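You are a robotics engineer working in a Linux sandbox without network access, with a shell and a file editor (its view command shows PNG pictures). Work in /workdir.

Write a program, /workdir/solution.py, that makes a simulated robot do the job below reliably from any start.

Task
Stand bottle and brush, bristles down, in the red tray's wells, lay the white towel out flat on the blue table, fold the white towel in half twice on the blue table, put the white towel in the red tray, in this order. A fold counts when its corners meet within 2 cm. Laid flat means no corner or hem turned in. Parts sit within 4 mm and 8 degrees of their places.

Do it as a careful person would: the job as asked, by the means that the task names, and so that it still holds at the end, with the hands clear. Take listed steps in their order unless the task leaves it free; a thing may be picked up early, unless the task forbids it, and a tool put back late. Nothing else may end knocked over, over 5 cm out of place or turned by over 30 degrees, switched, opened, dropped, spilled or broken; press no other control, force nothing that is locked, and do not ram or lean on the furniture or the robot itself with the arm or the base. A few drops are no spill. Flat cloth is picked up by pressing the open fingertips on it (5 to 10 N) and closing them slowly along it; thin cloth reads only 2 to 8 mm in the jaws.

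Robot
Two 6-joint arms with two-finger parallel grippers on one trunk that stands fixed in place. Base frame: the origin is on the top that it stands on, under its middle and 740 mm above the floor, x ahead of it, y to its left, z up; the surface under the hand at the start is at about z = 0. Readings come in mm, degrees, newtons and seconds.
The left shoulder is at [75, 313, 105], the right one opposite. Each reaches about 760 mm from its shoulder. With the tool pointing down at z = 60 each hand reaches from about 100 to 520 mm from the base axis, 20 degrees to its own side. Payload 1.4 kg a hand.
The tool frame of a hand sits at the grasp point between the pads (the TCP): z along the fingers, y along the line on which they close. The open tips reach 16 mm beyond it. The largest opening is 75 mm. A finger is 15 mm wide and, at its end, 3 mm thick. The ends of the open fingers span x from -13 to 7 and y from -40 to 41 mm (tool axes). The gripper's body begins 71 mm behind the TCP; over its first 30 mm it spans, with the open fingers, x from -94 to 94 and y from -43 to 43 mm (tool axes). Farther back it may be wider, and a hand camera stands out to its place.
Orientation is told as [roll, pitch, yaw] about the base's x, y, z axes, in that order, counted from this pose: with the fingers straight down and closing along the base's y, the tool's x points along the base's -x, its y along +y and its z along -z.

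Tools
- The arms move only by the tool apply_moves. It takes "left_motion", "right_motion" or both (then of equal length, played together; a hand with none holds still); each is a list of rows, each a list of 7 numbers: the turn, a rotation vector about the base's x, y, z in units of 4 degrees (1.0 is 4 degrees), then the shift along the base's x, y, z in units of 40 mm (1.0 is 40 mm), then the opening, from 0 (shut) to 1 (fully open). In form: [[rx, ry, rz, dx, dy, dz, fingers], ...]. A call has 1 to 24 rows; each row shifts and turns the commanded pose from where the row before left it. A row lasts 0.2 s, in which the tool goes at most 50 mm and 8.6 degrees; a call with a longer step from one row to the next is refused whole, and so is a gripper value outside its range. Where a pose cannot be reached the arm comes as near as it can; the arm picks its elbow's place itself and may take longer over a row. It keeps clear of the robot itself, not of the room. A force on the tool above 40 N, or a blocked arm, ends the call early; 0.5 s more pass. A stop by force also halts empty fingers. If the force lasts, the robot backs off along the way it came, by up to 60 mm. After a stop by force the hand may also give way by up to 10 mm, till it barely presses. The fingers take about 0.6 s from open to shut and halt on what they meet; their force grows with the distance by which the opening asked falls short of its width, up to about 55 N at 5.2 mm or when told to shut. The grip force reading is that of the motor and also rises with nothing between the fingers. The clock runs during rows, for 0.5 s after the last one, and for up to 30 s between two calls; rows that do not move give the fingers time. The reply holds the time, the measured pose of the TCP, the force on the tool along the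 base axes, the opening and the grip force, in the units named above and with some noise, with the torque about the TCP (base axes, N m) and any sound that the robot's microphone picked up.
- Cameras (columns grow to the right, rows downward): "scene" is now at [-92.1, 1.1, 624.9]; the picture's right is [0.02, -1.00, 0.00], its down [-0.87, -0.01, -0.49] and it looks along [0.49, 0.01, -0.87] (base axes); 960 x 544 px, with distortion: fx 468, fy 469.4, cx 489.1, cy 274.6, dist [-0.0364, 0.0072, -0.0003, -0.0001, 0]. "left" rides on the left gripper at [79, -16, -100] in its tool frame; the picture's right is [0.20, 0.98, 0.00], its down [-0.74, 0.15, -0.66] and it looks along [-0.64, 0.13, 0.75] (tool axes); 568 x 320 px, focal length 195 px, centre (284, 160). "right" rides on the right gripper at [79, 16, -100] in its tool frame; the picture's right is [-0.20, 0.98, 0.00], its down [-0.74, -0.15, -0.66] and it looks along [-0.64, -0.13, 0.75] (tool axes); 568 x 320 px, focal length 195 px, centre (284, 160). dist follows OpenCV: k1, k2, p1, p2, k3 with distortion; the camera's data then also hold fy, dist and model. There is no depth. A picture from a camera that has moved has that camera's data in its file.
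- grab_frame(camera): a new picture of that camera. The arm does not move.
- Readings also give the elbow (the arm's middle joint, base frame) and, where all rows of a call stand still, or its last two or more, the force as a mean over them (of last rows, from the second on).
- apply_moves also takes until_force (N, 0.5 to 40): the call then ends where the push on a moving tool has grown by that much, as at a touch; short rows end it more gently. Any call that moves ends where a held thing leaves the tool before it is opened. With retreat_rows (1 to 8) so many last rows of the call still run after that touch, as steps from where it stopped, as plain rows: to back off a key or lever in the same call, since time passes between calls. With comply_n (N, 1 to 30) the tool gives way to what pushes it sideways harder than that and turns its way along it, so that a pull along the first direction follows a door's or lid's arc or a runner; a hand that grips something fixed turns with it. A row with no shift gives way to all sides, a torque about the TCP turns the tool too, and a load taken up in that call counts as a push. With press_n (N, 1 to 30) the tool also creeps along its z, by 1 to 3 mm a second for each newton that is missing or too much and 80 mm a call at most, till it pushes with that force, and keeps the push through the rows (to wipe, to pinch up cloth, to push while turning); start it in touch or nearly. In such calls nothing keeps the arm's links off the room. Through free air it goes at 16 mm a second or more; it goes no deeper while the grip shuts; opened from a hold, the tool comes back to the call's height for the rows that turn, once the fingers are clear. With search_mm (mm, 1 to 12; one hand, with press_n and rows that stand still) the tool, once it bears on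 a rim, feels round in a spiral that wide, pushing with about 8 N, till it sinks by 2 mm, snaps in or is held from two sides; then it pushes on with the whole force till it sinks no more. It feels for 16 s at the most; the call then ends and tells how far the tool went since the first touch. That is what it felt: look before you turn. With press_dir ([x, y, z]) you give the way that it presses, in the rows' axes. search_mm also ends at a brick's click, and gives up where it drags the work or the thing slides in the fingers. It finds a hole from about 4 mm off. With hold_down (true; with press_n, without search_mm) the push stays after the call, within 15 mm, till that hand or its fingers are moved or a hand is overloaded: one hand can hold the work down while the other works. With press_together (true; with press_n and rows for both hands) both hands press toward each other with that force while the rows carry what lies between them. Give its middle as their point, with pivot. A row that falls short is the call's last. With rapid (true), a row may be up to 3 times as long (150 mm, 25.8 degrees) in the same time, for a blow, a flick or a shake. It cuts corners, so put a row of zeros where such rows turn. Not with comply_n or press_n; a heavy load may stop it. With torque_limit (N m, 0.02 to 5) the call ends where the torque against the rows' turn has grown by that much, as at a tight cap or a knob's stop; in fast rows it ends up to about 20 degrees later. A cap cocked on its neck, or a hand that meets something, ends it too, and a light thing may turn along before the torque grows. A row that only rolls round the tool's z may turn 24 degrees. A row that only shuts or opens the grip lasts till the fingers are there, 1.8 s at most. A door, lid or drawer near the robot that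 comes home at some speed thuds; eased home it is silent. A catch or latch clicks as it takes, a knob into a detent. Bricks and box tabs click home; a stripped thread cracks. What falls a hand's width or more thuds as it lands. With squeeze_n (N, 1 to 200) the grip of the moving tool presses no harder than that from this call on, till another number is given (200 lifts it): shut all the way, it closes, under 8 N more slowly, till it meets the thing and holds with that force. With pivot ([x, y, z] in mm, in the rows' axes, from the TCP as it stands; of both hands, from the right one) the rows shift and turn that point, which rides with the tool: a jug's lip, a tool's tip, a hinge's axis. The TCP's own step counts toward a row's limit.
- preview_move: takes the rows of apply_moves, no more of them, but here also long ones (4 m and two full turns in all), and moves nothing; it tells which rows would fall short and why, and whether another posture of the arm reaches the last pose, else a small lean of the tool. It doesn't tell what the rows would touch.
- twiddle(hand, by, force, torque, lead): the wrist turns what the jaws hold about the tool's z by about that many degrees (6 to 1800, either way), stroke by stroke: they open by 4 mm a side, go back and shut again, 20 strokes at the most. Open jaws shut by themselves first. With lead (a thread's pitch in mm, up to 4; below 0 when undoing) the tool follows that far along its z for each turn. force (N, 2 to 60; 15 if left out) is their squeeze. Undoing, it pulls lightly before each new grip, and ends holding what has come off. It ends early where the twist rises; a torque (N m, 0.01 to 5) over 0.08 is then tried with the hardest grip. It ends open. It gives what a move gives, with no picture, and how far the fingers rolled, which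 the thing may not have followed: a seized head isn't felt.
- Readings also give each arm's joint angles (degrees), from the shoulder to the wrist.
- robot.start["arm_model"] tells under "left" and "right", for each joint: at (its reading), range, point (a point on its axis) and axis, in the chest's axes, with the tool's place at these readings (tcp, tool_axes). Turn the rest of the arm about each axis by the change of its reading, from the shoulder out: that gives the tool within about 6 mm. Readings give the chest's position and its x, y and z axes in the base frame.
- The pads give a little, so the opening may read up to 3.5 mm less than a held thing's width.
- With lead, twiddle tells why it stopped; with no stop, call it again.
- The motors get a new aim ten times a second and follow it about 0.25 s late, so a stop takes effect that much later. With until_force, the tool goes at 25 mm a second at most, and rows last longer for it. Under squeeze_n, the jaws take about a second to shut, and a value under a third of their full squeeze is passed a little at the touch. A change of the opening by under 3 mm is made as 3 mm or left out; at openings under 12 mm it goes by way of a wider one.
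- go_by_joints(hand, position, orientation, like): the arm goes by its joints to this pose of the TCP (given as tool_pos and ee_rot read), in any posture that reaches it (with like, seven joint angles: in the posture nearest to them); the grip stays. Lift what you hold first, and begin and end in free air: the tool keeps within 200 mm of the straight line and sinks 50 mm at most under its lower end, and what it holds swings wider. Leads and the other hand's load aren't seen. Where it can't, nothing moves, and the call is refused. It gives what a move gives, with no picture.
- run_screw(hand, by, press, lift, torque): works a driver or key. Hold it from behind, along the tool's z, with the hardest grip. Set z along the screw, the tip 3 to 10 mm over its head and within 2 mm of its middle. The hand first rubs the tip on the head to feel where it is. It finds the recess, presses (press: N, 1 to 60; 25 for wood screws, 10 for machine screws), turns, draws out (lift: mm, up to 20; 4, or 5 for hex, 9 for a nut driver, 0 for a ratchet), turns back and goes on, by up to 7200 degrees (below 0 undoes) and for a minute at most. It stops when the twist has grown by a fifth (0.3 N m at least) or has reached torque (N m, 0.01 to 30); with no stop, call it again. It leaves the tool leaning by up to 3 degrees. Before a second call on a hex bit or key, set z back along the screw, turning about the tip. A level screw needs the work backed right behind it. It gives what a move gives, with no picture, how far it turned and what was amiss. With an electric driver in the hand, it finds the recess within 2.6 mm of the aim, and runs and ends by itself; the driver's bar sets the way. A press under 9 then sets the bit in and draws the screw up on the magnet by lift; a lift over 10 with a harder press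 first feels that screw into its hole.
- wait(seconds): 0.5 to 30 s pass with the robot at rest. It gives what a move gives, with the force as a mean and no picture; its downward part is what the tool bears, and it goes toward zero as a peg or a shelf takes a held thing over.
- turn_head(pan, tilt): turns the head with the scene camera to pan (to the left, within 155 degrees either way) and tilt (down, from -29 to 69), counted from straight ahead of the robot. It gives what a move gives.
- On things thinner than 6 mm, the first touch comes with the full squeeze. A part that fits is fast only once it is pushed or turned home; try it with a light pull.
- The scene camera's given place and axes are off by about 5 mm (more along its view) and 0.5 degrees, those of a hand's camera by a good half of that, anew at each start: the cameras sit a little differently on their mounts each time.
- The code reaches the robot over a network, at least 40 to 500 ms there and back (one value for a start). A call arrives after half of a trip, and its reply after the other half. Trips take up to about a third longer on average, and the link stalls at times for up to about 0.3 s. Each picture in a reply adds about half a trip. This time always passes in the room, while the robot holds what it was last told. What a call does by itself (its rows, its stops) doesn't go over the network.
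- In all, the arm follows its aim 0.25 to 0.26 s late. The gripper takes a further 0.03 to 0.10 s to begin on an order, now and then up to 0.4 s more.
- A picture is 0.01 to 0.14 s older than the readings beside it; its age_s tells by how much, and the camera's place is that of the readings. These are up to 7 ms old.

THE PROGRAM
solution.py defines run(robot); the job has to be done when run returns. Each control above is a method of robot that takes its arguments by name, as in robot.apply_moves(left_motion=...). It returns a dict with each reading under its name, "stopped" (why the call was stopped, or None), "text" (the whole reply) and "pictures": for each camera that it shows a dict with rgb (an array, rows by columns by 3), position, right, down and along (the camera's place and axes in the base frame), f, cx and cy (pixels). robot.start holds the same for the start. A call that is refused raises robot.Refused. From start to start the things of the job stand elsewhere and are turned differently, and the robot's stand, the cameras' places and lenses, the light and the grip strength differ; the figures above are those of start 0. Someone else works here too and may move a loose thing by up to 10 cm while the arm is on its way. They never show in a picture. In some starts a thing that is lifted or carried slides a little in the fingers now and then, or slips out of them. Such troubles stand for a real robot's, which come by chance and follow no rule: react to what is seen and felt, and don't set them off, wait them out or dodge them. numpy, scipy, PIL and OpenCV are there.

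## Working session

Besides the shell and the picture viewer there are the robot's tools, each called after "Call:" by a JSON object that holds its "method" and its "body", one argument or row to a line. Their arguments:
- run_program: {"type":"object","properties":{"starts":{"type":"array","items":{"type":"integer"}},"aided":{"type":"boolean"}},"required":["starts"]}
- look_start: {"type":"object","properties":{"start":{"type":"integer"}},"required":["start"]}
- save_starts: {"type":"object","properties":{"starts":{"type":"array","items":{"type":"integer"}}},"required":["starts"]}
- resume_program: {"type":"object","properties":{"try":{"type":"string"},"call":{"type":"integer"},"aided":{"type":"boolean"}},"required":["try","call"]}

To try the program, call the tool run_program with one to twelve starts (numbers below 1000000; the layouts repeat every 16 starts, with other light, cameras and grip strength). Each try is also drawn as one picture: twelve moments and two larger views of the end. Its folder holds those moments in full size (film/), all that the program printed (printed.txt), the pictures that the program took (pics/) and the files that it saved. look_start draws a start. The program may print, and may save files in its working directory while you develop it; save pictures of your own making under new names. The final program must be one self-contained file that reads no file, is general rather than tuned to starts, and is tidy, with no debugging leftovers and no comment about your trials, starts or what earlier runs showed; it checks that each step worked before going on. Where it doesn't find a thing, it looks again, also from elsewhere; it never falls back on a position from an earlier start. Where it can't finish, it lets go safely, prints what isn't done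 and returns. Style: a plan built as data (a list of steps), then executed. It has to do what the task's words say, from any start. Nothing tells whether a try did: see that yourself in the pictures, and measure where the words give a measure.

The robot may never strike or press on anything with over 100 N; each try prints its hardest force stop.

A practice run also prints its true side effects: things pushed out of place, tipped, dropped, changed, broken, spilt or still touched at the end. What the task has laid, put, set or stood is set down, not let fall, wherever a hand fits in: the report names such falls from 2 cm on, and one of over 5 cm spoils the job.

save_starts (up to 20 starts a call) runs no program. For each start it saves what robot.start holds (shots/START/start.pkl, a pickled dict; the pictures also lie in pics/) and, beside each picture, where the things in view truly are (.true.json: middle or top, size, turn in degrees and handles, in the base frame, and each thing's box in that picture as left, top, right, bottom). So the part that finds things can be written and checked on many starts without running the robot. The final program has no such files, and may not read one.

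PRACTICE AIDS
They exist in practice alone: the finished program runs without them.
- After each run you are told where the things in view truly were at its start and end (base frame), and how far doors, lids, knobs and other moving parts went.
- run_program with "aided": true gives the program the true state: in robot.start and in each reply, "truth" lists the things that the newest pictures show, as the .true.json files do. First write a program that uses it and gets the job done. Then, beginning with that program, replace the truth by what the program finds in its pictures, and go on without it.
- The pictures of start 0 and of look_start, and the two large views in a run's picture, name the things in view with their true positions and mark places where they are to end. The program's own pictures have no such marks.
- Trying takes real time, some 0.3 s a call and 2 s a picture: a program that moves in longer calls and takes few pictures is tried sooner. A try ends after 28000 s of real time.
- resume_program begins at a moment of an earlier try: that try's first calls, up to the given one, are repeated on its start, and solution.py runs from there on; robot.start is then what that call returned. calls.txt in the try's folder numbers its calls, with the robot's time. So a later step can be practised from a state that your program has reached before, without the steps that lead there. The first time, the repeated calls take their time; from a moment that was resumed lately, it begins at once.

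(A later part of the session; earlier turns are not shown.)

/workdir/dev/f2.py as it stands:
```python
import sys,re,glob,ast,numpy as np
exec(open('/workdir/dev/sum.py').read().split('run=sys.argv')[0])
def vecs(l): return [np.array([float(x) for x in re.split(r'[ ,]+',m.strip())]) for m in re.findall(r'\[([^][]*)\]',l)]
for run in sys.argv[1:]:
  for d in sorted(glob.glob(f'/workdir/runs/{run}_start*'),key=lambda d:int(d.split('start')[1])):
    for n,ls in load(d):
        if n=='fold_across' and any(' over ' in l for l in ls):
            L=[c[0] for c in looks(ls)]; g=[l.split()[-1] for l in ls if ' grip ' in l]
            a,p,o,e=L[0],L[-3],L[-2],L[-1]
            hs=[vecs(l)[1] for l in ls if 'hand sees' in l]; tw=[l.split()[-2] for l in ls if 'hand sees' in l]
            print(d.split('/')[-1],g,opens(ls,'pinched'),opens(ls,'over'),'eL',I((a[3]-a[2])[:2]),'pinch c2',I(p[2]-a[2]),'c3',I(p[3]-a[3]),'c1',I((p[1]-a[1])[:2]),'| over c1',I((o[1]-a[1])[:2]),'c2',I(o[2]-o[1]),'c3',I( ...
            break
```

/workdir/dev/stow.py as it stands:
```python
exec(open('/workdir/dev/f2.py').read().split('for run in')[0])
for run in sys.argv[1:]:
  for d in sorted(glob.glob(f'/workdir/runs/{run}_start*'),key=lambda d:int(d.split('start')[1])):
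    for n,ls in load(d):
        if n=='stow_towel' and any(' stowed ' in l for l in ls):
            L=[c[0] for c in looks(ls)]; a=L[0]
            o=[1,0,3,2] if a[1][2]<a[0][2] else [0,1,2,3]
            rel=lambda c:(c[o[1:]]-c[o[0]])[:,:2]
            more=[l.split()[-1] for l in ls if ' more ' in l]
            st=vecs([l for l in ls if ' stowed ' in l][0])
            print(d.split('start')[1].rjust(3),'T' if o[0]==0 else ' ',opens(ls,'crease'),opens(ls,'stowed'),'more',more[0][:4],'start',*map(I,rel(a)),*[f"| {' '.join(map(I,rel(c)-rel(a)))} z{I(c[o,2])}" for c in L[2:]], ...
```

Call:
{"method": "run_program", "body": {
  "starts": [118,123,121,126,86,82,96,55,63,34,57,113],
  "aided": true
}}

```text
start 118: the program ran to its end; ended at 365 s after 267 calls; force stops 0; side effects: none; picture: runs/049_start118/film.png
truly, at the start (base frame, mm): green spotter bottle middle [431.0, 157.0, 62.0], turned 112.0 degrees; tamping brush middle [498.0, 232.0, 53.0], turned -131.0 degrees; white towel middle [336.0, -199.0, 9.0], its own corners [[324.0, -291.0, 9.0], [569.0, -129.0, 18.0], [260.0, -36.0, 3.0], [146.0, -302.0, 3.0]], 67% lying open; blue table top [265.0, 10.0, 0.0], turned -90.0 degrees; red tray top [265.0, 168.0, 4.0], turned 90.0 degrees; red tray middle [265.0, 200.0, 18.0], turned 90.0 degrees; red carpet disc middle [291.0, -570.0, 24.0], turned 90.0 degrees; blue carpet disc middle [237.0, -570.0, 24.0], turned 90.0 degrees; disc stand middle [210.0, -570.0, 9.0], turned 90.0 degrees; green carpet disc middle [183.0, -570.0, 24.0], turned 90.0 degrees; collecting vial middle [300.0, -665.0, 28.0], turned 90.0 degrees; yellow carpet disc middle [129.0, -570.0, 24.0], turned 90.0 degrees; collecting vial middle [248.0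, -665.0, 28.0], turned 90.0 degrees; collecting vial middle [196.0, -665.0, 28.0], turned 90.0 degrees
truly, at the end (base frame, mm): green spotter bottle middle [220.0, 331.0, 66.0], turned 88.0 degrees; tamping brush middle [310.0, 331.0, 57.0], turned -88.0 degrees; white towel middle [262.0, 170.0, 16.0], its own corners [[338.0, 68.0, 12.0], [337.0, 74.0, 7.0], [336.0, 76.0, 27.0], [340.0, 72.0, 18.0]], 27% lying open; blue table top [265.0, 10.0, 0.0], turned -90.0 degrees; red tray top [265.0, 168.0, 4.0], turned 90.0 degrees; white extractor lid middle [65.0, -745.0, 21.0], turned 90.0 degrees; leaflet middle [-109.0, -870.0, 133.0], turned 90.0 degrees; collecting vial middle [196.0, -665.0, 28.0], turned 90.0 degrees; residue extractor middle [222.0, -860.0, 46.0], turned 90.0 degrees; plate board middle [165.0, 830.0, 9.0], turned 90.0 degrees; collecting vial middle [248.0, -665.0, 28.0], turned 90.0 degrees; green carpet disc middle [183.0, -570.0, 24.0], turned 90.0 degrees; clear press plate middle [255.0, 830.0, 20.0], turned 90.0 degrees; disc stand middle [210.0, -570.0, 9.0], turned 90.0 degrees; blue carpet disc middle [237.0, -570.0, 24.0], turned 90.0 degrees; collecting vial middle [300.0, -665.0, 28.0], turned 90.0 degrees

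start 123: the program ran to its end; ended at 397 s after 277 calls; force stops 0; side effects: none; picture: runs/049_start123/film.png
truly, at the start (base frame, mm): green spotter bottle middle [423.0, 241.0, 62.0], turned -60.0 degrees; tamping brush middle [512.0, 304.0, 53.0], turned 76.0 degrees; white towel middle [294.0, -281.0, 9.0], its own corners [[349.0, -356.0, 9.0], [411.0, -68.0, 18.0], [125.0, -217.0, 3.0], [230.0, -487.0, 3.0]], 67% lying open; blue table top [265.0, -40.0, 0.0], turned -90.0 degrees; red tray top [265.0, 118.0, 4.0], turned 90.0 degrees; red tray middle [265.0, 150.0, 18.0], turned 90.0 degrees; red carpet disc middle [291.0, -620.0, 24.0], turned 90.0 degrees; blue carpet disc middle [237.0, -620.0, 24.0], turned 90.0 degrees; disc stand middle [210.0, -620.0, 9.0], turned 90.0 degrees; green carpet disc middle [183.0, -620.0, 24.0], turned 90.0 degrees; yellow carpet disc middle [129.0, -620.0, 24.0], turned 90.0 degrees; collecting vial middle [300.0, -715.0, 28.0], turned 90.0 degrees
truly, at the end (base frame, mm): green spotter bottle middle [220.0, 282.0, 66.0], turned -23.0 degrees; tamping brush middle [310.0, 281.0, 57.0], turned 88.0 degrees; white towel middle [259.0, 113.0, 16.0], its own corners [[329.0, 5.0, 12.0], [328.0, 10.0, 7.0], [325.0, 18.0, 28.0], [325.0, 6.0, 18.0]], 26% lying open; blue table top [265.0, -40.0, 0.0], turned -90.0 degrees; red tray top [265.0, 118.0, 4.0], turned 90.0 degrees; white extractor lid middle [65.0, -795.0, 21.0], turned 90.0 degrees; clear press plate middle [75.0, 780.0, 20.0], turned 90.0 degrees; leaflet middle [-109.0, -920.0, 133.0], turned 90.0 degrees; collecting vial middle [196.0, -715.0, 28.0], turned 90.0 degrees; plate board middle [165.0, 780.0, 9.0], turned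 90.0 degrees; green carpet disc middle [183.0, -620.0, 24.0], turned 90.0 degrees; collecting vial middle [248.0, -715.0, 28.0], turned 90.0 degrees; clear press plate middle [255.0, 780.0, 20.0], turned 90.0 degrees; residue extractor middle [222.0, -910.0, 46.0], turned 90.0 degrees; disc stand middle [210.0, -620.0, 9.0], turned 90.0 degrees; blue carpet disc middle [237.0, -620.0, 24.0], turned 90.0 degrees
check failed: lay the towel out flat

start 121: the program ran to its end; ended at 404 s after 265 calls; force stops 0; side effects: none; picture: runs/049_start121/film.png
truly, at the start (base frame, mm): green spotter bottle middle [423.0, 122.0, 62.0], turned -107.0 degrees; tamping brush middle [537.0, 190.0, 53.0], turned 138.0 degrees; white towel middle [300.0, -242.0, 9.0], its own corners [[330.0, -330.0, 9.0], [477.0, -75.0, 18.0], [160.0, -129.0, 3.0], [175.0, -418.0, 3.0]], 66% lying open; blue table top [265.0, 10.0, 0.0], turned -90.0 degrees; red tray top [265.0, 168.0, 4.0], turned 90.0 degrees; red tray middle [265.0, 200.0, 18.0], turned 90.0 degrees; red carpet disc middle [291.0, -570.0, 24.0], turned 90.0 degrees; blue carpet disc middle [237.0, -570.0, 24.0], turned 90.0 degrees; disc stand middle [210.0, -570.0, 9.0], turned 90.0 degrees; green carpet disc middle [183.0, -570.0, 24.0], turned 90.0 degrees; collecting vial middle [300.0, -665.0, 28.0], turned 90.0 degrees; yellow carpet disc middle [129.0, -570.0, 24.0], turned 90.0 degrees; collecting vial middle [248.0, -665.0, 28.0], turned 90.0 degrees; collecting vial middle [196.0, -665.0, 28.0], turned 90.0 degrees
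truly, at the end (base frame, mm): green spotter bottle middle [221.0, 331.0, 66.0], turned -126.0 degrees; tamping brush middle [311.0, 332.0, 57.0], turned 90.0 degrees; white towel middle [274.0, 151.0, 16.0], its own corners [[350.0, 50.0, 13.0], [351.0, 54.0, 7.0], [349.0, 59.0, 24.0], [344.0, 48.0, 18.0]], 27% lying open; blue table top [265.0, 10.0, 0.0], turned -90.0 degrees; red tray top [265.0, 168.0, 4.0], turned 90.0 degrees; white extractor lid middle [65.0, -745.0, 21.0], turned 90.0 degrees; leaflet middle [-109.0, -870.0, 133.0], turned 90.0 degrees; clear press plate middle [75.0, 830.0, 20.0], turned 90.0 degrees; collecting vial middle [196.0, -665.0, 28.0], turned 90.0 degrees; residue extractor middle [222.0, -860.0, 46.0], turned 90.0 degrees; collecting vial middle [248.0, -665.0, 28.0], turned 90.0 degrees; green carpet disc middle [183.0, -570.0, 24.0], turned 90.0 degrees; plate board middle [165.0, 830.0, 9.0], turned 90.0 degrees; disc stand middle [210.0, -570.0, 9.0], turned 90.0 degrees; blue carpet disc middle [237.0, -570.0, 24.0], turned 90.0 degrees; collecting vial middle [300.0, -665.0, 28.0], turned 90.0 degrees

start 126: the program ran to its end; ended at 549 s after 320 calls; force stops 0; side effects: none; picture: runs/049_start126/film.png
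truly, at the start (base frame, mm): green spotter bottle middle [414.0, 442.0, 62.0], turned -119.0 degrees; tamping brush middle [508.0, 315.0, 53.0], turned 20.0 degrees; white towel middle [238.0, -129.0, 9.0], its own corners [[279.0, -212.0, 9.0], [391.0, 60.0, 18.0], [83.0, -36.0, 3.0], [138.0, -321.0, 3.0]], 67% lying open; blue table top [265.0, 60.0, 0.0], turned -90.0 degrees; red tray top [265.0, 218.0, 4.0], turned 90.0 degrees; red carpet disc middle [291.0, -520.0, 24.0], turned 90.0 degrees; red tray middle [265.0, 250.0, 18.0], turned 90.0 degrees; blue carpet disc middle [237.0, -520.0, 24.0], turned 90.0 degrees; disc stand middle [210.0, -520.0, 9.0], turned 90.0 degrees; green carpet disc middle [183.0, -520.0, 24.0], turned 90.0 degrees; collecting vial middle [300.0, -615.0, 28.0], turned 90.0 degrees; yellow carpet disc middle [129.0, -520.0, 24.0], turned 90.0 degrees; collecting vial middle [248.0, -615.0, 28.0], turned 90.0 degrees; clear press plate middle [165.0, 880.0, 20.0], turned 90.0 degrees; clear press plate middle [255.0, 880.0, 20.0], turned 90.0 degrees; plate board middle [165.0, 880.0, 9.0], turned 90.0 degrees
truly, at the end (base frame, mm): green spotter bottle middle [221.0, 381.0, 66.0], turned -78.0 degrees; tamping brush middle [311.0, 382.0, 57.0], turned 90.0 degrees; white towel middle [260.0, 221.0, 16.0], its own corners [[327.0, 115.0, 12.0], [329.0, 120.0, 7.0], [331.0, 123.0, 28.0], [328.0, 117.0, 18.0]], 27% lying open; blue table top [265.0, 60.0, 0.0], turned -90.0 degrees; red tray top [265.0, 218.0, 4.0], turned 90.0 degrees; leaflet middle [-109.0, -820.0, 133.0], turned 90.0 degrees; white extractor lid middle [65.0, -695.0, 21.0], turned 90.0 degrees; residue extractor middle [222.0, -810.0, 46.0], turned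 90.0 degrees; collecting vial middle [196.0, -615.0, 28.0], turned 90.0 degrees; collecting vial middle [248.0, -615.0, 28.0], turned 90.0 degrees; green carpet disc middle [183.0, -520.0, 24.0], turned 90.0 degrees; collecting vial middle [300.0, -615.0, 28.0], turned 90.0 degrees; disc stand middle [210.0, -520.0, 9.0], turned 90.0 degrees; blue carpet disc middle [237.0, -520.0, 24.0], turned 90.0 degrees; red carpet disc middle [291.0, -520.0, 24.0], turned 90.0 degrees
check failed: lay the towel out flat
fold the towel in half: a hand was stopped while it carried the towel
check failed: fold the towel in half

start 86: the program ran to its end; ended at 466 s after 278 calls; force stops 0; side effects: none; picture: runs/049_start86/film.png
truly, at the start (base frame, mm): green spotter bottle middle [431.0, 157.0, 62.0], turned 112.0 degrees; tamping brush middle [498.0, 232.0, 53.0], turned -131.0 degrees; white towel middle [336.0, -199.0, 9.0], its own corners [[324.0, -291.0, 9.0], [569.0, -129.0, 18.0], [260.0, -36.0, 3.0], [146.0, -302.0, 3.0]], 67% lying open; blue table top [265.0, 10.0, 0.0], turned -90.0 degrees; red tray top [265.0, 168.0, 4.0], turned 90.0 degrees; red tray middle [265.0, 200.0, 18.0], turned 90.0 degrees; red carpet disc middle [291.0, -570.0, 24.0], turned 90.0 degrees; blue carpet disc middle [237.0, -570.0, 24.0], turned 90.0 degrees; disc stand middle [210.0, -570.0, 9.0], turned 90.0 degrees; green carpet disc middle [183.0, -570.0, 24.0], turned 90.0 degrees; collecting vial middle [300.0, -665.0, 28.0], turned 90.0 degrees; yellow carpet disc middle [129.0, -570.0, 24.0], turned 90.0 degrees; collecting vial middle [248.0, -665.0, 28.0], turned 90.0 degrees; collecting vial middle [196.0, -665.0, 28.0], turned 90.0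 degrees
truly, at the end (base frame, mm): green spotter bottle middle [221.0, 332.0, 66.0], turned 89.0 degrees; tamping brush middle [311.0, 331.0, 57.0], turned -91.0 degrees; white towel middle [262.0, 172.0, 16.0], its own corners [[341.0, 73.0, 12.0], [344.0, 82.0, 7.0], [338.0, 80.0, 25.0], [339.0, 76.0, 18.0]], 27% lying open; blue table top [265.0, 10.0, 0.0], turned -90.0 degrees; red tray top [265.0, 168.0, 4.0], turned 90.0 degrees; white extractor lid middle [65.0, -745.0, 21.0], turned 90.0 degrees; leaflet middle [-109.0, -870.0, 133.0], turned 90.0 degrees; clear press plate middle [75.0, 830.0, 20.0], turned 90.0 degrees; collecting vial middle [196.0, -665.0, 28.0], turned 90.0 degrees; residue extractor middle [222.0, -860.0, 46.0], turned 90.0 degrees; plate board middle [165.0, 830.0, 9.0], turned 90.0 degrees; collecting vial middle [248.0, -665.0, 28.0], turned 90.0 degrees; green carpet disc middle [183.0, -570.0, 24.0], turned 90.0 degrees; disc stand middle [210.0, -570.0, 9.0], turned 90.0 degrees; blue carpet disc middle [237.0, -570.0, 24.0], turned 90.0 degrees; collecting vial middle [300.0, -665.0, 28.0], turned 90.0 degrees

start 82: the program ran to its end; ended at 412 s after 267 calls; force stops 0; side effects: none; picture: runs/049_start82/film.png
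truly, at the start (base frame, mm): green spotter bottle middle [456.0, 115.0, 62.0], turned 118.0 degrees; tamping brush middle [476.0, 297.0, 53.0], turned 25.0 degrees; white towel middle [354.0, -200.0, 9.0], its own corners [[397.0, -282.0, 9.0], [503.0, -8.0, 18.0], [198.0, -110.0, 3.0], [258.0, -394.0, 3.0]], 67% lying open; blue table top [265.0, 10.0, 0.0], turned -90.0 degrees; red tray top [265.0, 168.0, 4.0], turned 90.0 degrees; red tray middle [265.0, 200.0, 18.0], turned 90.0 degrees; red carpet disc middle [291.0, -570.0, 24.0], turned 90.0 degrees; blue carpet disc middle [237.0, -570.0, 24.0], turned 90.0 degrees; disc stand middle [210.0, -570.0, 9.0], turned 90.0 degrees; green carpet disc middle [183.0, -570.0, 24.0], turned 90.0 degrees; collecting vial middle [300.0, -665.0, 28.0], turned 90.0 degrees; yellow carpet disc middle [129.0, -570.0, 24.0], turned 90.0 degrees; collecting vial middle [248.0, -665.0, 28.0], turned 90.0 degrees; collecting vial middle [196.0, -665.0, 28.0], turned 90.0 degrees
truly, at the end (base frame, mm): green spotter bottle middle [221.0, 331.0, 66.0], turned 97.0 degrees; tamping brush middle [311.0, 332.0, 57.0], turned 90.0 degrees; white towel middle [261.0, 164.0, 17.0], its own corners [[328.0, 54.0, 16.0], [329.0, 54.0, 7.0], [325.0, 69.0, 23.0], [315.0, 55.0, 19.0]], 26% lying open; blue table top [265.0, 10.0, 0.0], turned -90.0 degrees; red tray top [265.0, 168.0, 4.0], turned 90.0 degrees; white extractor lid middle [65.0, -745.0, 21.0], turned 90.0 degrees; leaflet middle [-109.0, -870.0, 133.0], turned 90.0 degrees; collecting vial middle [196.0, -665.0, 28.0], turned 90.0 degrees; residue extractor middle [222.0, -860.0, 46.0], turned 90.0 degrees; collecting vial middle [248.0, -665.0, 28.0], turned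 90.0 degrees; green carpet disc middle [183.0, -570.0, 24.0], turned 90.0 degrees; plate board middle [165.0, 830.0, 9.0], turned 90.0 degrees; disc stand middle [210.0, -570.0, 9.0], turned 90.0 degrees; blue carpet disc middle [237.0, -570.0, 24.0], turned 90.0 degrees; collecting vial middle [300.0, -665.0, 28.0], turned 90.0 degrees; red carpet disc middle [291.0, -570.0, 24.0], turned 90.0 degrees

start 96: the program ran to its end; ended at 460 s after 277 calls; force stops 0; side effects: none; picture: runs/049_start96/film.png
truly, at the start (base frame, mm): green spotter bottle middle [471.0, 396.0, 62.0], turned 180.0 degrees; tamping brush middle [511.0, 201.0, 53.0], turned -144.0 degrees; white towel middle [343.0, -215.0, 9.0], its own corners [[350.0, -307.0, 9.0], [555.0, -96.0, 18.0], [234.0, -71.0, 3.0], [179.0, -355.0, 3.0]], 67% lying open; blue table top [265.0, 10.0, 0.0], turned -90.0 degrees; red tray top [265.0, 168.0, 4.0], turned 90.0 degrees; red tray middle [265.0, 200.0, 18.0], turned 90.0 degrees; red carpet disc middle [291.0, -570.0, 24.0], turned 90.0 degrees; blue carpet disc middle [237.0, -570.0, 24.0], turned 90.0 degrees; clear press plate middle [255.0, 830.0, 20.0], turned 90.0 degrees; disc stand middle [210.0, -570.0, 9.0], turned 90.0 degrees; clear press plate middle [165.0, 830.0, 20.0], turned 90.0 degrees; green carpet disc middle [183.0, -570.0, 24.0], turned 90.0 degrees; plate board middle [165.0, 830.0, 9.0], turned 90.0 degrees; clear press plate middle [75.0, 830.0, 20.0], turned 90.0 degrees; collecting vial middle [300.0, -665.0, 28.0], turned 90.0 degrees; yellow carpet disc middle [129.0, -570.0, 24.0], turned 90.0 degrees
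truly, at the end (base frame, mm): green spotter bottle middle [221.0, 331.0, 66.0], turned -149.0 degrees; tamping brush middle [310.0, 331.0, 57.0], turned -90.0 degrees; white towel middle [260.0, 173.0, 16.0], its own corners [[340.0, 74.0, 13.0], [342.0, 80.0, 7.0], [336.0, 86.0, 25.0], [338.0, 77.0, 18.0]], 27% lying open; blue table top [265.0, 10.0, 0.0], turned -90.0 degrees; red tray top [265.0, 168.0, 4.0], turned 90.0 degrees; white extractor lid middle [65.0, -745.0, 21.0], turned 90.0 degrees; leaflet middle [-109.0, -870.0, 133.0], turned 90.0 degrees; collecting vial middle [196.0, -665.0, 28.0], turned 90.0 degrees; residue extractor middle [222.0, -860.0, 46.0], turned 90.0 degrees; plate board middle [165.0, 830.0, 9.0], turned 90.0 degrees; collecting vial middle [248.0, -665.0, 28.0], turned 90.0 degrees; green carpet disc middle [183.0, -570.0, 24.0], turned 90.0 degrees; disc stand middle [210.0, -570.0, 9.0], turned 90.0 degrees; blue carpet disc middle [237.0, -570.0, 24.0], turned 90.0 degrees; collecting vial middle [300.0, -665.0, 28.0], turned 90.0 degrees; red carpet disc middle [291.0, -570.0, 24.0], turned 90.0 degrees
check failed: lay the towel out flat

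start 55: the program ran to its end; ended at 439 s after 280 calls; force stops 0; side effects: none; picture: runs/049_start55/film.png
truly, at the start (base frame, mm): green spotter bottle middle [450.0, 3.0, 62.0], turned 151.0 degrees; tamping brush middle [516.0, 230.0, 53.0], turned -33.0 degrees; white towel middle [265.0, -324.0, 9.0], its own corners [[280.0, -415.0, 9.0], [468.0, -189.0, 18.0], [146.0, -188.0, 3.0], [112.0, -476.0, 3.0]], 67% lying open; blue table top [265.0, -90.0, 0.0], turned -90.0 degrees; red tray top [265.0, 68.0, 4.0], turned 90.0 degrees; red tray middle [265.0, 100.0, 18.0], turned 90.0 degrees; red carpet disc middle [291.0, -670.0, 24.0], turned 90.0 degrees; blue carpet disc middle [237.0, -670.0, 24.0], turned 90.0 degrees; disc stand middle [210.0, -670.0, 9.0], turned 90.0 degrees; green carpet disc middle [183.0, -670.0, 24.0], turned 90.0 degrees
truly, at the end (base frame, mm): green spotter bottle middle [221.0, 230.0, 66.0], turned 112.0 degrees; tamping brush middle [310.0, 231.0, 57.0], turned -89.0 degrees; white towel middle [264.0, 74.0, 16.0], its own corners [[337.0, -26.0, 12.0], [338.0, -20.0, 7.0], [334.0, -19.0, 27.0], [335.0, -30.0, 16.0]], 27% lying open; blue table top [265.0, -90.0, 0.0], turned -90.0 degrees; red tray top [265.0, 68.0, 4.0], turned 90.0 degrees; clear press plate middle [75.0, 730.0, 20.0], turned 90.0 degrees; white extractor lid middle [65.0, -845.0, 21.0], turned 90.0 degrees; plate board middle [165.0, 730.0, 9.0], turned 90.0 degrees; green carpet disc middle [183.0, -670.0, 24.0], turned 90.0 degrees; leaflet middle [-109.0, -970.0, 133.0], turned 90.0 degrees; clear press plate middle [255.0, 730.0, 20.0], turned 90.0 degrees; collecting vial middle [248.0, -765.0, 28.0], turned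 90.0 degrees; disc stand middle [210.0, -670.0, 9.0], turned 90.0 degrees; blue carpet disc middle [237.0, -670.0, 24.0], turned 90.0 degrees; residue extractor middle [222.0, -960.0, 46.0], turned 90.0 degrees; collecting vial middle [300.0, -765.0, 28.0], turned 90.0 degrees
check failed: lay the towel out flat

start 63: the program ran to its end; ended at 366 s after 262 calls; force stops 0; side effects: none; picture: runs/049_start63/film.png
truly, at the start (base frame, mm): green spotter bottle middle [537.0, 229.0, 62.0], turned -44.0 degrees; tamping brush middle [499.0, 307.0, 53.0], turned 177.0 degrees; white towel middle [246.0, -147.0, 9.0], its own corners [[295.0, -226.0, 9.0], [380.0, 56.0, 18.0], [83.0, -69.0, 3.0], [165.0, -348.0, 3.0]], 67% lying open; blue table top [265.0, 110.0, 0.0], turned -90.0 degrees; red tray top [265.0, 268.0, 4.0], turned 90.0 degrees; red tray middle [265.0, 300.0, 18.0], turned 90.0 degrees; red carpet disc middle [291.0, -470.0, 24.0], turned 90.0 degrees; disc stand middle [210.0, -470.0, 9.0], turned 90.0 degrees; green carpet disc middle [183.0, -470.0, 24.0], turned 90.0 degrees; collecting vial middle [300.0, -565.0, 28.0], turned 90.0 degrees; collecting vial middle [248.0, -565.0, 28.0], turned 90.0 degrees; yellow carpet disc middle [129.0, -470.0, 24.0], turned 90.0 degrees; collecting vial middle [196.0, -565.0, 28.0], turned 90.0 degrees; collecting vial middle [144.0, -565.0, 28.0], turned 90.0 degrees
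truly, at the end (base frame, mm): green spotter bottle middle [221.0, 432.0, 66.0], turned -51.0 degrees; tamping brush middle [310.0, 431.0, 57.0], turned -90.0 degrees; white towel middle [272.0, 274.0, 16.0], its own corners [[353.0, 173.0, 11.0], [356.0, 186.0, 7.0], [347.0, 183.0, 24.0], [350.0, 181.0, 18.0]], 27% lying open; blue table top [265.0, 110.0, 0.0], turned -90.0 degrees; red tray top [265.0, 268.0, 4.0], turned 90.0 degrees; leaflet middle [-109.0, -770.0, 133.0], turned 90.0 degrees; white extractor lid middle [65.0, -645.0, 21.0], turned 90.0 degrees; residue extractor middle [222.0, -760.0, 46.0], turned 90.0 degrees; collecting vial middle [196.0, -565.0, 28.0], turned 90.0 degrees; collecting vial middle [248.0, -565.0, 28.0], turned 90.0 degrees; green carpet disc middle [183.0, -470.0, 24.0], turned 90.0 degrees; collecting vial middle [300.0, -565.0, 28.0], turned 90.0 degrees; disc stand middle [210.0, -470.0, 9.0], turned 90.0 degrees; blue carpet disc middle [237.0, -470.0, 24.0], turned 90.0 degrees; red carpet disc middle [291.0, -470.0, 24.0], turned 90.0 degrees; red tray middle [265.0, 300.0, 18.0], turned 90.0 degrees

start 34: the program ran to its end; ended at 351 s after 253 calls; force stops 0; side effects: none; picture: runs/049_start34/film.png
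truly, at the start (base frame, mm): green spotter bottle middle [456.0, 115.0, 62.0], turned 118.0 degrees; tamping brush middle [476.0, 297.0, 53.0], turned 25.0 degrees; white towel middle [354.0, -200.0, 9.0], its own corners [[397.0, -282.0, 9.0], [503.0, -8.0, 18.0], [198.0, -110.0, 3.0], [258.0, -394.0, 3.0]], 67% lying open; blue table top [265.0, 10.0, 0.0], turned -90.0 degrees; red tray top [265.0, 168.0, 4.0], turned 90.0 degrees; red tray middle [265.0, 200.0, 18.0], turned 90.0 degrees; red carpet disc middle [291.0, -570.0, 24.0], turned 90.0 degrees; blue carpet disc middle [237.0, -570.0, 24.0], turned 90.0 degrees; disc stand middle [210.0, -570.0, 9.0], turned 90.0 degrees; green carpet disc middle [183.0, -570.0, 24.0], turned 90.0 degrees; collecting vial middle [300.0, -665.0, 28.0], turned 90.0 degrees; yellow carpet disc middle [129.0, -570.0, 24.0], turned 90.0 degrees; collecting vial middle [248.0, -665.0, 28.0], turned 90.0 degrees; collecting vial middle [196.0, -665.0, 28.0], turned 90.0 degrees
truly, at the end (base frame, mm): green spotter bottle middle [221.0, 331.0, 66.0], turned 98.0 degrees; tamping brush middle [311.0, 331.0, 57.0], turned 90.0 degrees; white towel middle [256.0, 170.0, 16.0], its own corners [[330.0, 67.0, 14.0], [329.0, 68.0, 7.0], [328.0, 78.0, 23.0], [317.0, 65.0, 18.0]], 27% lying open; blue table top [265.0, 10.0, 0.0], turned -90.0 degrees; red tray top [265.0, 168.0, 4.0], turned 90.0 degrees; white extractor lid middle [65.0, -745.0, 21.0], turned 90.0 degrees; leaflet middle [-109.0, -870.0, 133.0], turned 90.0 degrees; collecting vial middle [196.0, -665.0, 28.0], turned 90.0 degrees; clear press plate middle [75.0, 830.0, 20.0], turned 90.0 degrees; residue extractor middle [222.0, -860.0, 46.0], turned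 90.0 degrees; collecting vial middle [248.0, -665.0, 28.0], turned 90.0 degrees; green carpet disc middle [183.0, -570.0, 24.0], turned 90.0 degrees; plate board middle [165.0, 830.0, 9.0], turned 90.0 degrees; disc stand middle [210.0, -570.0, 9.0], turned 90.0 degrees; blue carpet disc middle [237.0, -570.0, 24.0], turned 90.0 degrees; collecting vial middle [300.0, -665.0, 28.0], turned 90.0 degrees

start 57: the program ran to its end; ended at 517 s after 291 calls; force stops 0; side effects: none; picture: runs/049_start57/film.png
truly, at the start (base frame, mm): green spotter bottle middle [423.0, 122.0, 62.0], turned -107.0 degrees; tamping brush middle [537.0, 190.0, 53.0], turned 138.0 degrees; white towel middle [300.0, -242.0, 9.0], its own corners [[330.0, -330.0, 9.0], [477.0, -75.0, 18.0], [160.0, -129.0, 3.0], [175.0, -418.0, 3.0]], 66% lying open; blue table top [265.0, 10.0, 0.0], turned -90.0 degrees; red tray top [265.0, 168.0, 4.0], turned 90.0 degrees; red tray middle [265.0, 200.0, 18.0], turned 90.0 degrees; red carpet disc middle [291.0, -570.0, 24.0], turned 90.0 degrees; blue carpet disc middle [237.0, -570.0, 24.0], turned 90.0 degrees; disc stand middle [210.0, -570.0, 9.0], turned 90.0 degrees; green carpet disc middle [183.0, -570.0, 24.0], turned 90.0 degrees; collecting vial middle [300.0, -665.0, 28.0], turned 90.0 degrees; yellow carpet disc middle [129.0, -570.0, 24.0], turned 90.0 degrees; collecting vial middle [248.0, -665.0, 28.0], turned 90.0 degrees; collecting vial middle [196.0, -665.0, 28.0], turned 90.0 degrees
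truly, at the end (base frame, mm): green spotter bottle middle [221.0, 332.0, 66.0], turned -120.0 degrees; tamping brush middle [311.0, 332.0, 57.0], turned 90.0 degrees; white towel middle [287.0, 157.0, 17.0], its own corners [[352.0, 47.0, 12.0], [352.0, 53.0, 7.0], [352.0, 60.0, 25.0], [353.0, 50.0, 18.0]], 26% lying open; blue table top [265.0, 10.0, 0.0], turned -90.0 degrees; red tray top [265.0, 167.0, 4.0], turned 90.0 degrees; white extractor lid middle [65.0, -745.0, 21.0], turned 90.0 degrees; leaflet middle [-109.0, -870.0, 133.0], turned 90.0 degrees; collecting vial middle [196.0, -665.0, 28.0], turned 90.0 degrees; residue extractor middle [222.0, -860.0, 46.0], turned 90.0 degrees; collecting vial middle [248.0, -665.0, 28.0], turned 90.0 degrees; green carpet disc middle [183.0, -570.0, 24.0], turned 90.0 degrees; plate board middle [165.0, 830.0, 9.0], turned 90.0 degrees; disc stand middle [210.0, -570.0, 9.0], turned 90.0 degrees; blue carpet disc middle [237.0, -570.0, 24.0], turned 90.0 degrees; collecting vial middle [300.0, -665.0, 28.0], turned 90.0 degrees; clear press plate middle [255.0, 830.0, 20.0], turned 90.0 degrees

start 113: the program ran to its end; ended at 494 s after 312 calls; force stops 0; side effects: none; picture: runs/049_start113/film.png
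truly, at the start (base frame, mm): green spotter bottle middle [452.0, 267.0, 62.0], turned 42.0 degrees; tamping brush middle [479.0, 104.0, 53.0], turned 165.0 degrees; white towel middle [327.0, -183.0, 9.0], its own corners [[318.0, -276.0, 9.0], [557.0, -104.0, 18.0], [245.0, -23.0, 3.0], [141.0, -293.0, 3.0]], 67% lying open; blue table top [265.0, 10.0, 0.0], turned -90.0 degrees; red tray top [265.0, 168.0, 4.0], turned 90.0 degrees; red tray middle [265.0, 200.0, 18.0], turned 90.0 degrees; red carpet disc middle [291.0, -570.0, 24.0], turned 90.0 degrees; blue carpet disc middle [237.0, -570.0, 24.0], turned 90.0 degrees; disc stand middle [210.0, -570.0, 9.0], turned 90.0 degrees; green carpet disc middle [183.0, -570.0, 24.0], turned 90.0 degrees; clear press plate middle [255.0, 830.0, 20.0], turned 90.0 degrees; clear press plate middle [165.0, 830.0, 20.0], turned 90.0 degrees; plate board middle [165.0, 830.0, 9.0], turned 90.0 degrees; collecting vial middle [300.0, -665.0, 28.0], turned 90.0 degrees; yellow carpet disc middle [129.0, -570.0, 24.0], turned 90.0 degrees; collecting vial middle [248.0, -665.0, 28.0], turned 90.0 degrees
truly, at the end (base frame, mm): green spotter bottle middle [220.0, 331.0, 66.0], turned 4.0 degrees; tamping brush middle [310.0, 331.0, 57.0], turned 91.0 degrees; white towel middle [254.0, 172.0, 17.0], its own corners [[326.0, 71.0, 12.0], [329.0, 77.0, 7.0], [322.0, 72.0, 27.0], [318.0, 66.0, 18.0]], 27% lying open; blue table top [265.0, 10.0, 0.0], turned -90.0 degrees; red tray top [265.0, 167.0, 4.0], turned 90.0 degrees; white extractor lid middle [65.0, -745.0, 21.0], turned 90.0 degrees; leaflet middle [-109.0, -870.0, 133.0], turned 90.0 degrees; collecting vial middle [196.0, -665.0, 28.0], turned 90.0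 degrees; residue extractor middle [222.0, -860.0, 46.0], turned 90.0 degrees; collecting vial middle [248.0, -665.0, 28.0], turned 90.0 degrees; green carpet disc middle [183.0, -570.0, 24.0], turned 90.0 degrees; plate board middle [165.0, 830.0, 9.0], turned 90.0 degrees; disc stand middle [210.0, -570.0, 9.0], turned 90.0 degrees; blue carpet disc middle [237.0, -570.0, 24.0], turned 90.0 degrees; collecting vial middle [300.0, -665.0, 28.0], turned 90.0 degrees; red carpet disc middle [291.0, -570.0, 24.0], turned 90.0 degrees
stand the brush in its well: the tray is not where it was
check failed: stand the brush in its well
```

```bash
cd /workdir; python3 dev/sum.py 049 f1; python3 dev/sum.py 049 f2; python3 dev/stow.py 049; grep -n "CUT\|trouble" runs/049_start*/notes.txt | cut -c1-260; grep "tray fit" runs/049_start*/notes.txt | awk '{print $5,$6}' | tr '\n' ';'
```

```text
 34 F1 o2.2/2.3 over L-16,-7,17 R-10,-4,16 => L(-6,-7,9) R(2,0,15) bot L-1,0 R1,-1 lean 8,-8| 
 55 F1 o2.4/2.6 over L-22,3,30 R-4,0,7 => L(6,-6,9) R(0,-4,6) bot L0,0 R-1,2 lean 26,-22| 
 57 F1 o2.3/2.2 over L-16,-6,23 R-8,-5,14 => L(3,-9,13) R(3,-3,15) bot L0,0 R1,0 lean 13,-11| 
 63 F1 o2.5/2.2 over L-14,-8,21 R-13,-9,15 => L(2,-11,11) R(-5,-8,13) bot L0,0 R-1,0 lean 8,-4| 
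 82 F1 o2.4/2.4 over L-19,-4,21 R-11,-2,15 => L(-5,-7,10) R(0,0,15) bot L0,0 R0,0 lean 10,-9| 
 86 F1 o2.6/2.3 over L-13,-8,15 R-12,-8,17 => L(2,-13,13) R(-3,-6,13) bot L0,0 R1,0 lean 12,-8| 
 96 F1 o2.3/2.3 over L-12,-6,20 R-12,-10,16 => L(4,-9,12) R(-3,-7,15) bot L0,0 R0,0 lean 15,-11| 
113 F1 o2.4/2.4 over L-21,-6,35 R-13,-6,8 => L(-2,-9,10) R(1,-4,6) bot L0,0 R0,0 lean 12,-10| 
118 F1 o2.2/2.2 over L-13,-5,20 R-12,-4,15 => L(4,-11,16) R(0,-3,17) bot L-1,1 R1,0 lean 17,-12| 
121 F1 o2.3/2.3 over L-16,-6,25 R-12,-5,14 => L(-2,-7,9) R(-2,-1,13) bot L0,0 R1,-1 lean 8,-6| 
123 F1 o2.5/2.3 over L-15,-7,19 R-10,-5,16 => L(2,-9,15) R(2,-3,15) bot L0,-1 R2,0 lean 19,-18| 
126 F1 o2.3/2.6 over L-16,-9,13 R-13,-6,19 => L(-2,-14,15) R(0,-4,12) bot L-1,1 R0,0 lean 12,-9| 
 34 D L(-7,-7) R(2,0) c2 341,-21 c1 315,-441| b8.5 F2 o6.5 c0(4,-1) c2(-5,4) c3(-12,-8) S17| ST o8.2 c0(1,-1) c2(-1,10) c3(-12,-3) S17 c1 329,68,7| 
 55 D L(5,-6) R(-1,-3) c2 336,-119 c1 327,-539| b8.0 F2 o4.2 c0(0,-3) c2(-9,0) c3(-6,-11) S13| ST o7.6 c0(-1,-6) c2(-4,1) c3(-3,-10) S11 c1 338,-20,7| check failed: lay the towel out flat
 57 D L(2,-9) R(2,-3) c2 330,-19 c1 325,-440| b12.5 F2 o3.8 c0(5,-4) c2(0,7) c3(6,-3) S12| ST o8.7 c0(0,-6) c2(0,7) c3(1,-3) S13 c1 352,53,7| 
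 63 D L(1,-11) R(-6,-7) c2 333,84 c1 335,-336| b7.0 F2 o4.5 c0(-4,-8) c2(-12,3) c3(-4,0) S14| ST o8.7 c0(-3,-13) c2(-9,-3) c3(-6,-5) S13 c1 356,186,7| 
 82 D L(-6,-6) R(0,0) c2 343,-22 c1 330,-442| b8.5 F2 o6.4 c0(2,0) c2(-10,1) c3(-14,-10) S19| ST o8.0 c0(-1,0) c2(-4,15) c3(-14,1) S17 c1 329,54,7| 
 86 D L(2,-11) R(-4,-6) c2 333,-16 c1 329,-436| b7.0 F2 o6.6 c0(-2,-5) c2(-11,-3) c3(-7,-8) S11| ST o8.2 c0(-3,-9) c2(-6,-2) c3(-5,-6) S9 c1 344,82,7| 
 96 D L(4,-10) R(-2,-6) c2 333,-15 c1 327,-436| b10.5 F2 o3.8 c0(-1,-7) c2(-10,-2) c3(-6,-11) S13| ST o8.0 c0(-2,-6) c2(-6,6) c3(-4,-3) S13 c1 342,80,7| check failed: lay the towel out flat
113 D L(-2,-8) R(0,-5) c2 343,-18 c1 323,-438| b10.5 F2 o4.2 c0(-1,-4) c2(-10,-4) c3(-13,-12) S18| ST o8.7 c0(-3,-6) c2(-7,-5) c3(-11,-11) S16 c1 329,77,7| stand the brush in its well: the tray is not where it was; check failed: stand the brush in its well
118 D L(3,-10) R(1,-3) c2 339,-20 c1 327,-441| b8.0 F2 o6.3 c0(4,-4) c2(-3,4) c3(5,-2) S11| ST o8.5 c0(1,-6) c2(-1,2) c3(3,-2) S8 c1 337,74,7| 
121 D L(-3,-7) R(-2,-2) c2 345,-16 c1 330,-437| b6.0 F2 o6.3 c0(0,-2) c2(-6,-4) c3(-9,-12) S15| ST o8.8 c0(-1,-4) c2(-2,5) c3(-7,-6) S12 c1 351,54,7| 
123 D L(2,-9) R(2,-4) c2 340,-61 c1 326,-482| b7.0 F2 o3.9 c0(4,-4) c2(-7,7) c3(-2,-7) S16| ST o7.1 c0(1,-5) c2(-3,8) c3(-3,-4) S14 c1 328,10,7| check failed: lay the towel out flat
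126 D L(-3,-13) R(-1,-4) c2 348,33 c1 330,-388| b6.0 F2 o4.1 c0(0,-4) c2(-2,2) c3(-3,-8) S10| ST o8.4 c0(-2,-5) c2(2,3) c3(-1,-3) S9 c1 329,120,7| check failed: lay the towel out flat; fold the towel in half: a hand was stopped while it carried the towel; check failed: fold the towel in half
 34   ['8.2'] ['7.6'] more 0.0 start 4,-1 -12,-8 -5,4 | 0,0 0,0 0,-1 z3,13,14,20 | 0,1 1,0 3,-1 z3,9,13,18 | -3,-1 0,3 4,4 z7,14,18,23 | -3,0 0,5 4,6 z8,14,18,23 | -3,0 0,5 4,6 z7,14,18,23 | y 0 S 17
 55   ['7.6'] ['6.1'] more 22.0 start 0,-3 -6,-11 -9,0 | 0,0 1,1 4,5 z3,8,12,23 | -1,-1 1,-2 4,0 z3,8,11,21 | 0,-3 3,1 5,1 z7,12,17,27 | -1,-3 3,1 5,1 z7,12,17,27 | -1,-3 3,1 5,1 z7,12,16,27 | y 0 S 11
 57   ['8.7'] ['7.7'] more 22.0 start 5,-4 6,-3 0,7 | 0,1 -1,1 1,2 z3,8,14,21 | 0,0 -1,-1 1,-3 z3,8,14,20 | -4,4 -5,3 -2,0 z15,30,37,38 | -5,-2 -5,0 -1,-1 z7,12,18,25 | -5,-2 -5,0 0,0 z7,12,18,25 | y 0 S 13
 63   ['8.7'] ['8.1'] more 6.0 start -4,-8 -4,0 -12,3 | 1,0 0,0 0,-1 z3,8,14,21 | 1,-3 -2,-6 1,-7 z3,6,14,21 | 1,-5 -2,-5 3,-6 z7,11,18,24 | 1,-5 -2,-4 3,-5 z7,11,18,24 | 1,-5 -2,-5 3,-6 z7,11,18,24 | y 1 S 13
 82   ['8.0'] ['8.0'] more 8.0 start 2,0 -14,-10 -10,1 | -1,0 -1,1 -1,0 z3,14,13,20 | -1,-1 -1,1 4,3 z3,12,12,19 | -2,0 0,7 6,10 z7,15,18,23 | -3,0 -1,12 6,14 z7,16,19,23 | -3,0 0,11 6,14 z7,16,19,23 | y 0 S 17
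 86   ['8.2'] ['6.9'] more 12.0 start -2,-5 -7,-8 -11,-3 | 0,-1 0,0 2,2 z3,9,13,21 | 1,-1 1,-1 5,-1 z3,7,11,21 | -1,-4 1,2 5,1 z7,12,18,25 | -1,-3 2,2 5,2 z7,12,18,25 | -1,-4 2,2 5,1 z7,12,18,25 | y 1 S 9
 96   ['8.0'] ['8.0'] more 0.0 start -1,-7 -6,-11 -10,-2 | 1,1 0,0 2,3 z3,8,12,21 | 0,0 1,2 4,0 z3,7,12,21 | -1,0 2,7 4,7 z7,13,18,25 | -1,1 2,8 4,8 z7,13,18,25 | -1,1 2,8 4,8 z7,13,18,25 | y 0 S 13
113   ['8.7'] ['8.4'] more 2.0 start -1,-4 -13,-12 -10,-4 | 1,-1 0,-1 1,1 z3,7,14,23 | 1,-1 1,-2 3,-3 z3,7,12,21 | -2,-3 1,1 2,-1 z7,12,18,27 | -2,-2 1,1 2,-1 z7,12,18,27 | -2,-2 2,1 3,-1 z7,12,18,27 | y 0 S 16
118   ['8.5'] ['8.1'] more 2.0 start 4,-4 5,-2 -3,4 | -1,0 -1,1 0,2 z3,9,14,24 | -1,-2 -2,-4 2,-9 z3,7,13,23 | -3,-3 -3,-1 2,-3 z7,12,18,27 | -3,-2 -3,0 2,-2 z7,12,18,27 | -3,-2 -2,0 2,-2 z7,12,18,27 | y 0 S 8
121   ['8.8'] ['7.9'] more 20.0 start 0,-2 -9,-12 -6,-4 | 0,0 0,0 1,1 z3,9,12,20 | 0,0 1,-1 2,1 z3,8,11,19 | -2,-2 2,8 4,8 z7,14,28,28 | -1,-2 2,6 4,9 z7,13,18,24 | -1,-2 2,6 4,9 z7,13,18,24 | y 0 S 12
123   ['7.1'] ['6.0'] more 8.0 start 4,-4 -2,-7 -7,7 | -1,-1 -1,0 0,0 z3,9,14,24 | 0,-1 -1,-2 1,-5 z3,8,13,23 | -3,-1 -1,2 4,1 z7,12,18,28 | -3,-1 -1,3 4,1 z7,12,18,28 | -3,-1 -1,3 4,1 z7,12,18,28 | y 0 S 14
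126   ['8.4'] ['7.8'] more 0.0 start 0,-4 -3,-8 -2,2 | 0,0 0,0 0,1 z3,9,13,24 | 1,-1 1,0 1,-4 z3,8,13,24 | -2,-1 2,5 4,1 z7,12,18,28 | -2,-1 2,5 4,1 z7,12,18,28 | -2,-1 2,5 4,1 z7,12,18,28 | y 0 S 9
runs/049_start113/notes.txt:37:  98.2 trouble L [478.8, 107.2, 128.2] [-6.4, -20.7, 4.3] F[-1.5, 0.3, 0.1] o19.2 g58.1 R [28.9, -758.7, 191.5] [-0.2, -25.3, -93.7] F[-1.1, 1.3, -0.3] o75.0 g0.0 
runs/049_start113/notes.txt:38: 102.9 CUT L [487.4, 103.9, 87.1] [-7.3, -23.3, 4.9] F[-2.7, 1.3, -0.1] o19.2 g57.7 stopped in row 8 (left hand): the force on the tool changed 
runs/049_start126/notes.txt:80: 282.6 CUT L [206.9, 16.1, 24.8] [9.0, -0.4, -85.0] F[0.1, -0.4, -1.3] o0.0 g44.7 R [224.5, -348.0, 25.9] [10.1, -0.1, -88.6] F[0.3, 0.8, 0.1] o2.3 g59.2 stopped in row 4 (left hand): the held thing left the tool; 
runs/049_start126/notes.txt:81: 282.6 trouble L [206.9, 16.1, 24.8] [9.0, -0.4, -85.0] F[0.1, -0.4, -1.3] o0.0 g44.7 R [224.5, -348.0, 25.9] [10.1, -0.1, -88.6] F[0.3, 0.8, 0.1] o2.3 g59.2 stopped in row 4 (left hand): the held thing left the tool; 
runs/049_start55/notes.txt:66: 223.1 CUT L [204.1, -131.9, 22.0] [17.3, 0.6, -93.0] F[0.1, -1.6, 0.3] o0.0 g41.7 stopped in row 1 (left hand): the held thing left the tool; 
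runs/049_start55/notes.txt:67: 224.4 CUT L [203.8, -130.0, 26.1] [17.2, 1.1, -93.1] F[-0.7, 0.1, 0.3] o0.0 g41.6 stopped in row 1 (left hand): the held thing left the tool; 
0.5 18.2;0.55 19.3;0.45 25.2;0.41 25.6;0.44 26.5;0.19 8.2;0.46 25.7;0.43 26.4;0.43 27.0;0.59 19.7;0.57 19.3;0.7 22.6;0.75 21.1;0.58 9.4;0.55 8.4;0.71 9.5;0.7 8.0;0.8 8.0;0.76 7.6;0.85 9.0;0.85 21.7;0.85 21.7;0.68 28.1;0.72 27.6;0.45 10.1;0.47 9.1;0.67 5.0;0.67 4.2;0.48 16.0;0.52 16.9;0.54 12.2;0.57 12.5;0.54 16.3;0.54 15.0;0.61 13.9;0.7 14.5;0.65 14.3;0.68 14.8;0.52 11.8;0.48 12.0;0.74 16.2;0.77 16.2;0.59 5.9;0.73 8.7;0.72 7.1;0.72 6.9;0.71 10.4;0.51 9.1;0.46 8.4;0.73 11.0;0.72 10.4;0.75 10.3;0.78 10.2;0.76 9.9;0.78 9.9;0.8 7.7;0.82 8.5;0.68 10.0;0.72 8.6;
```

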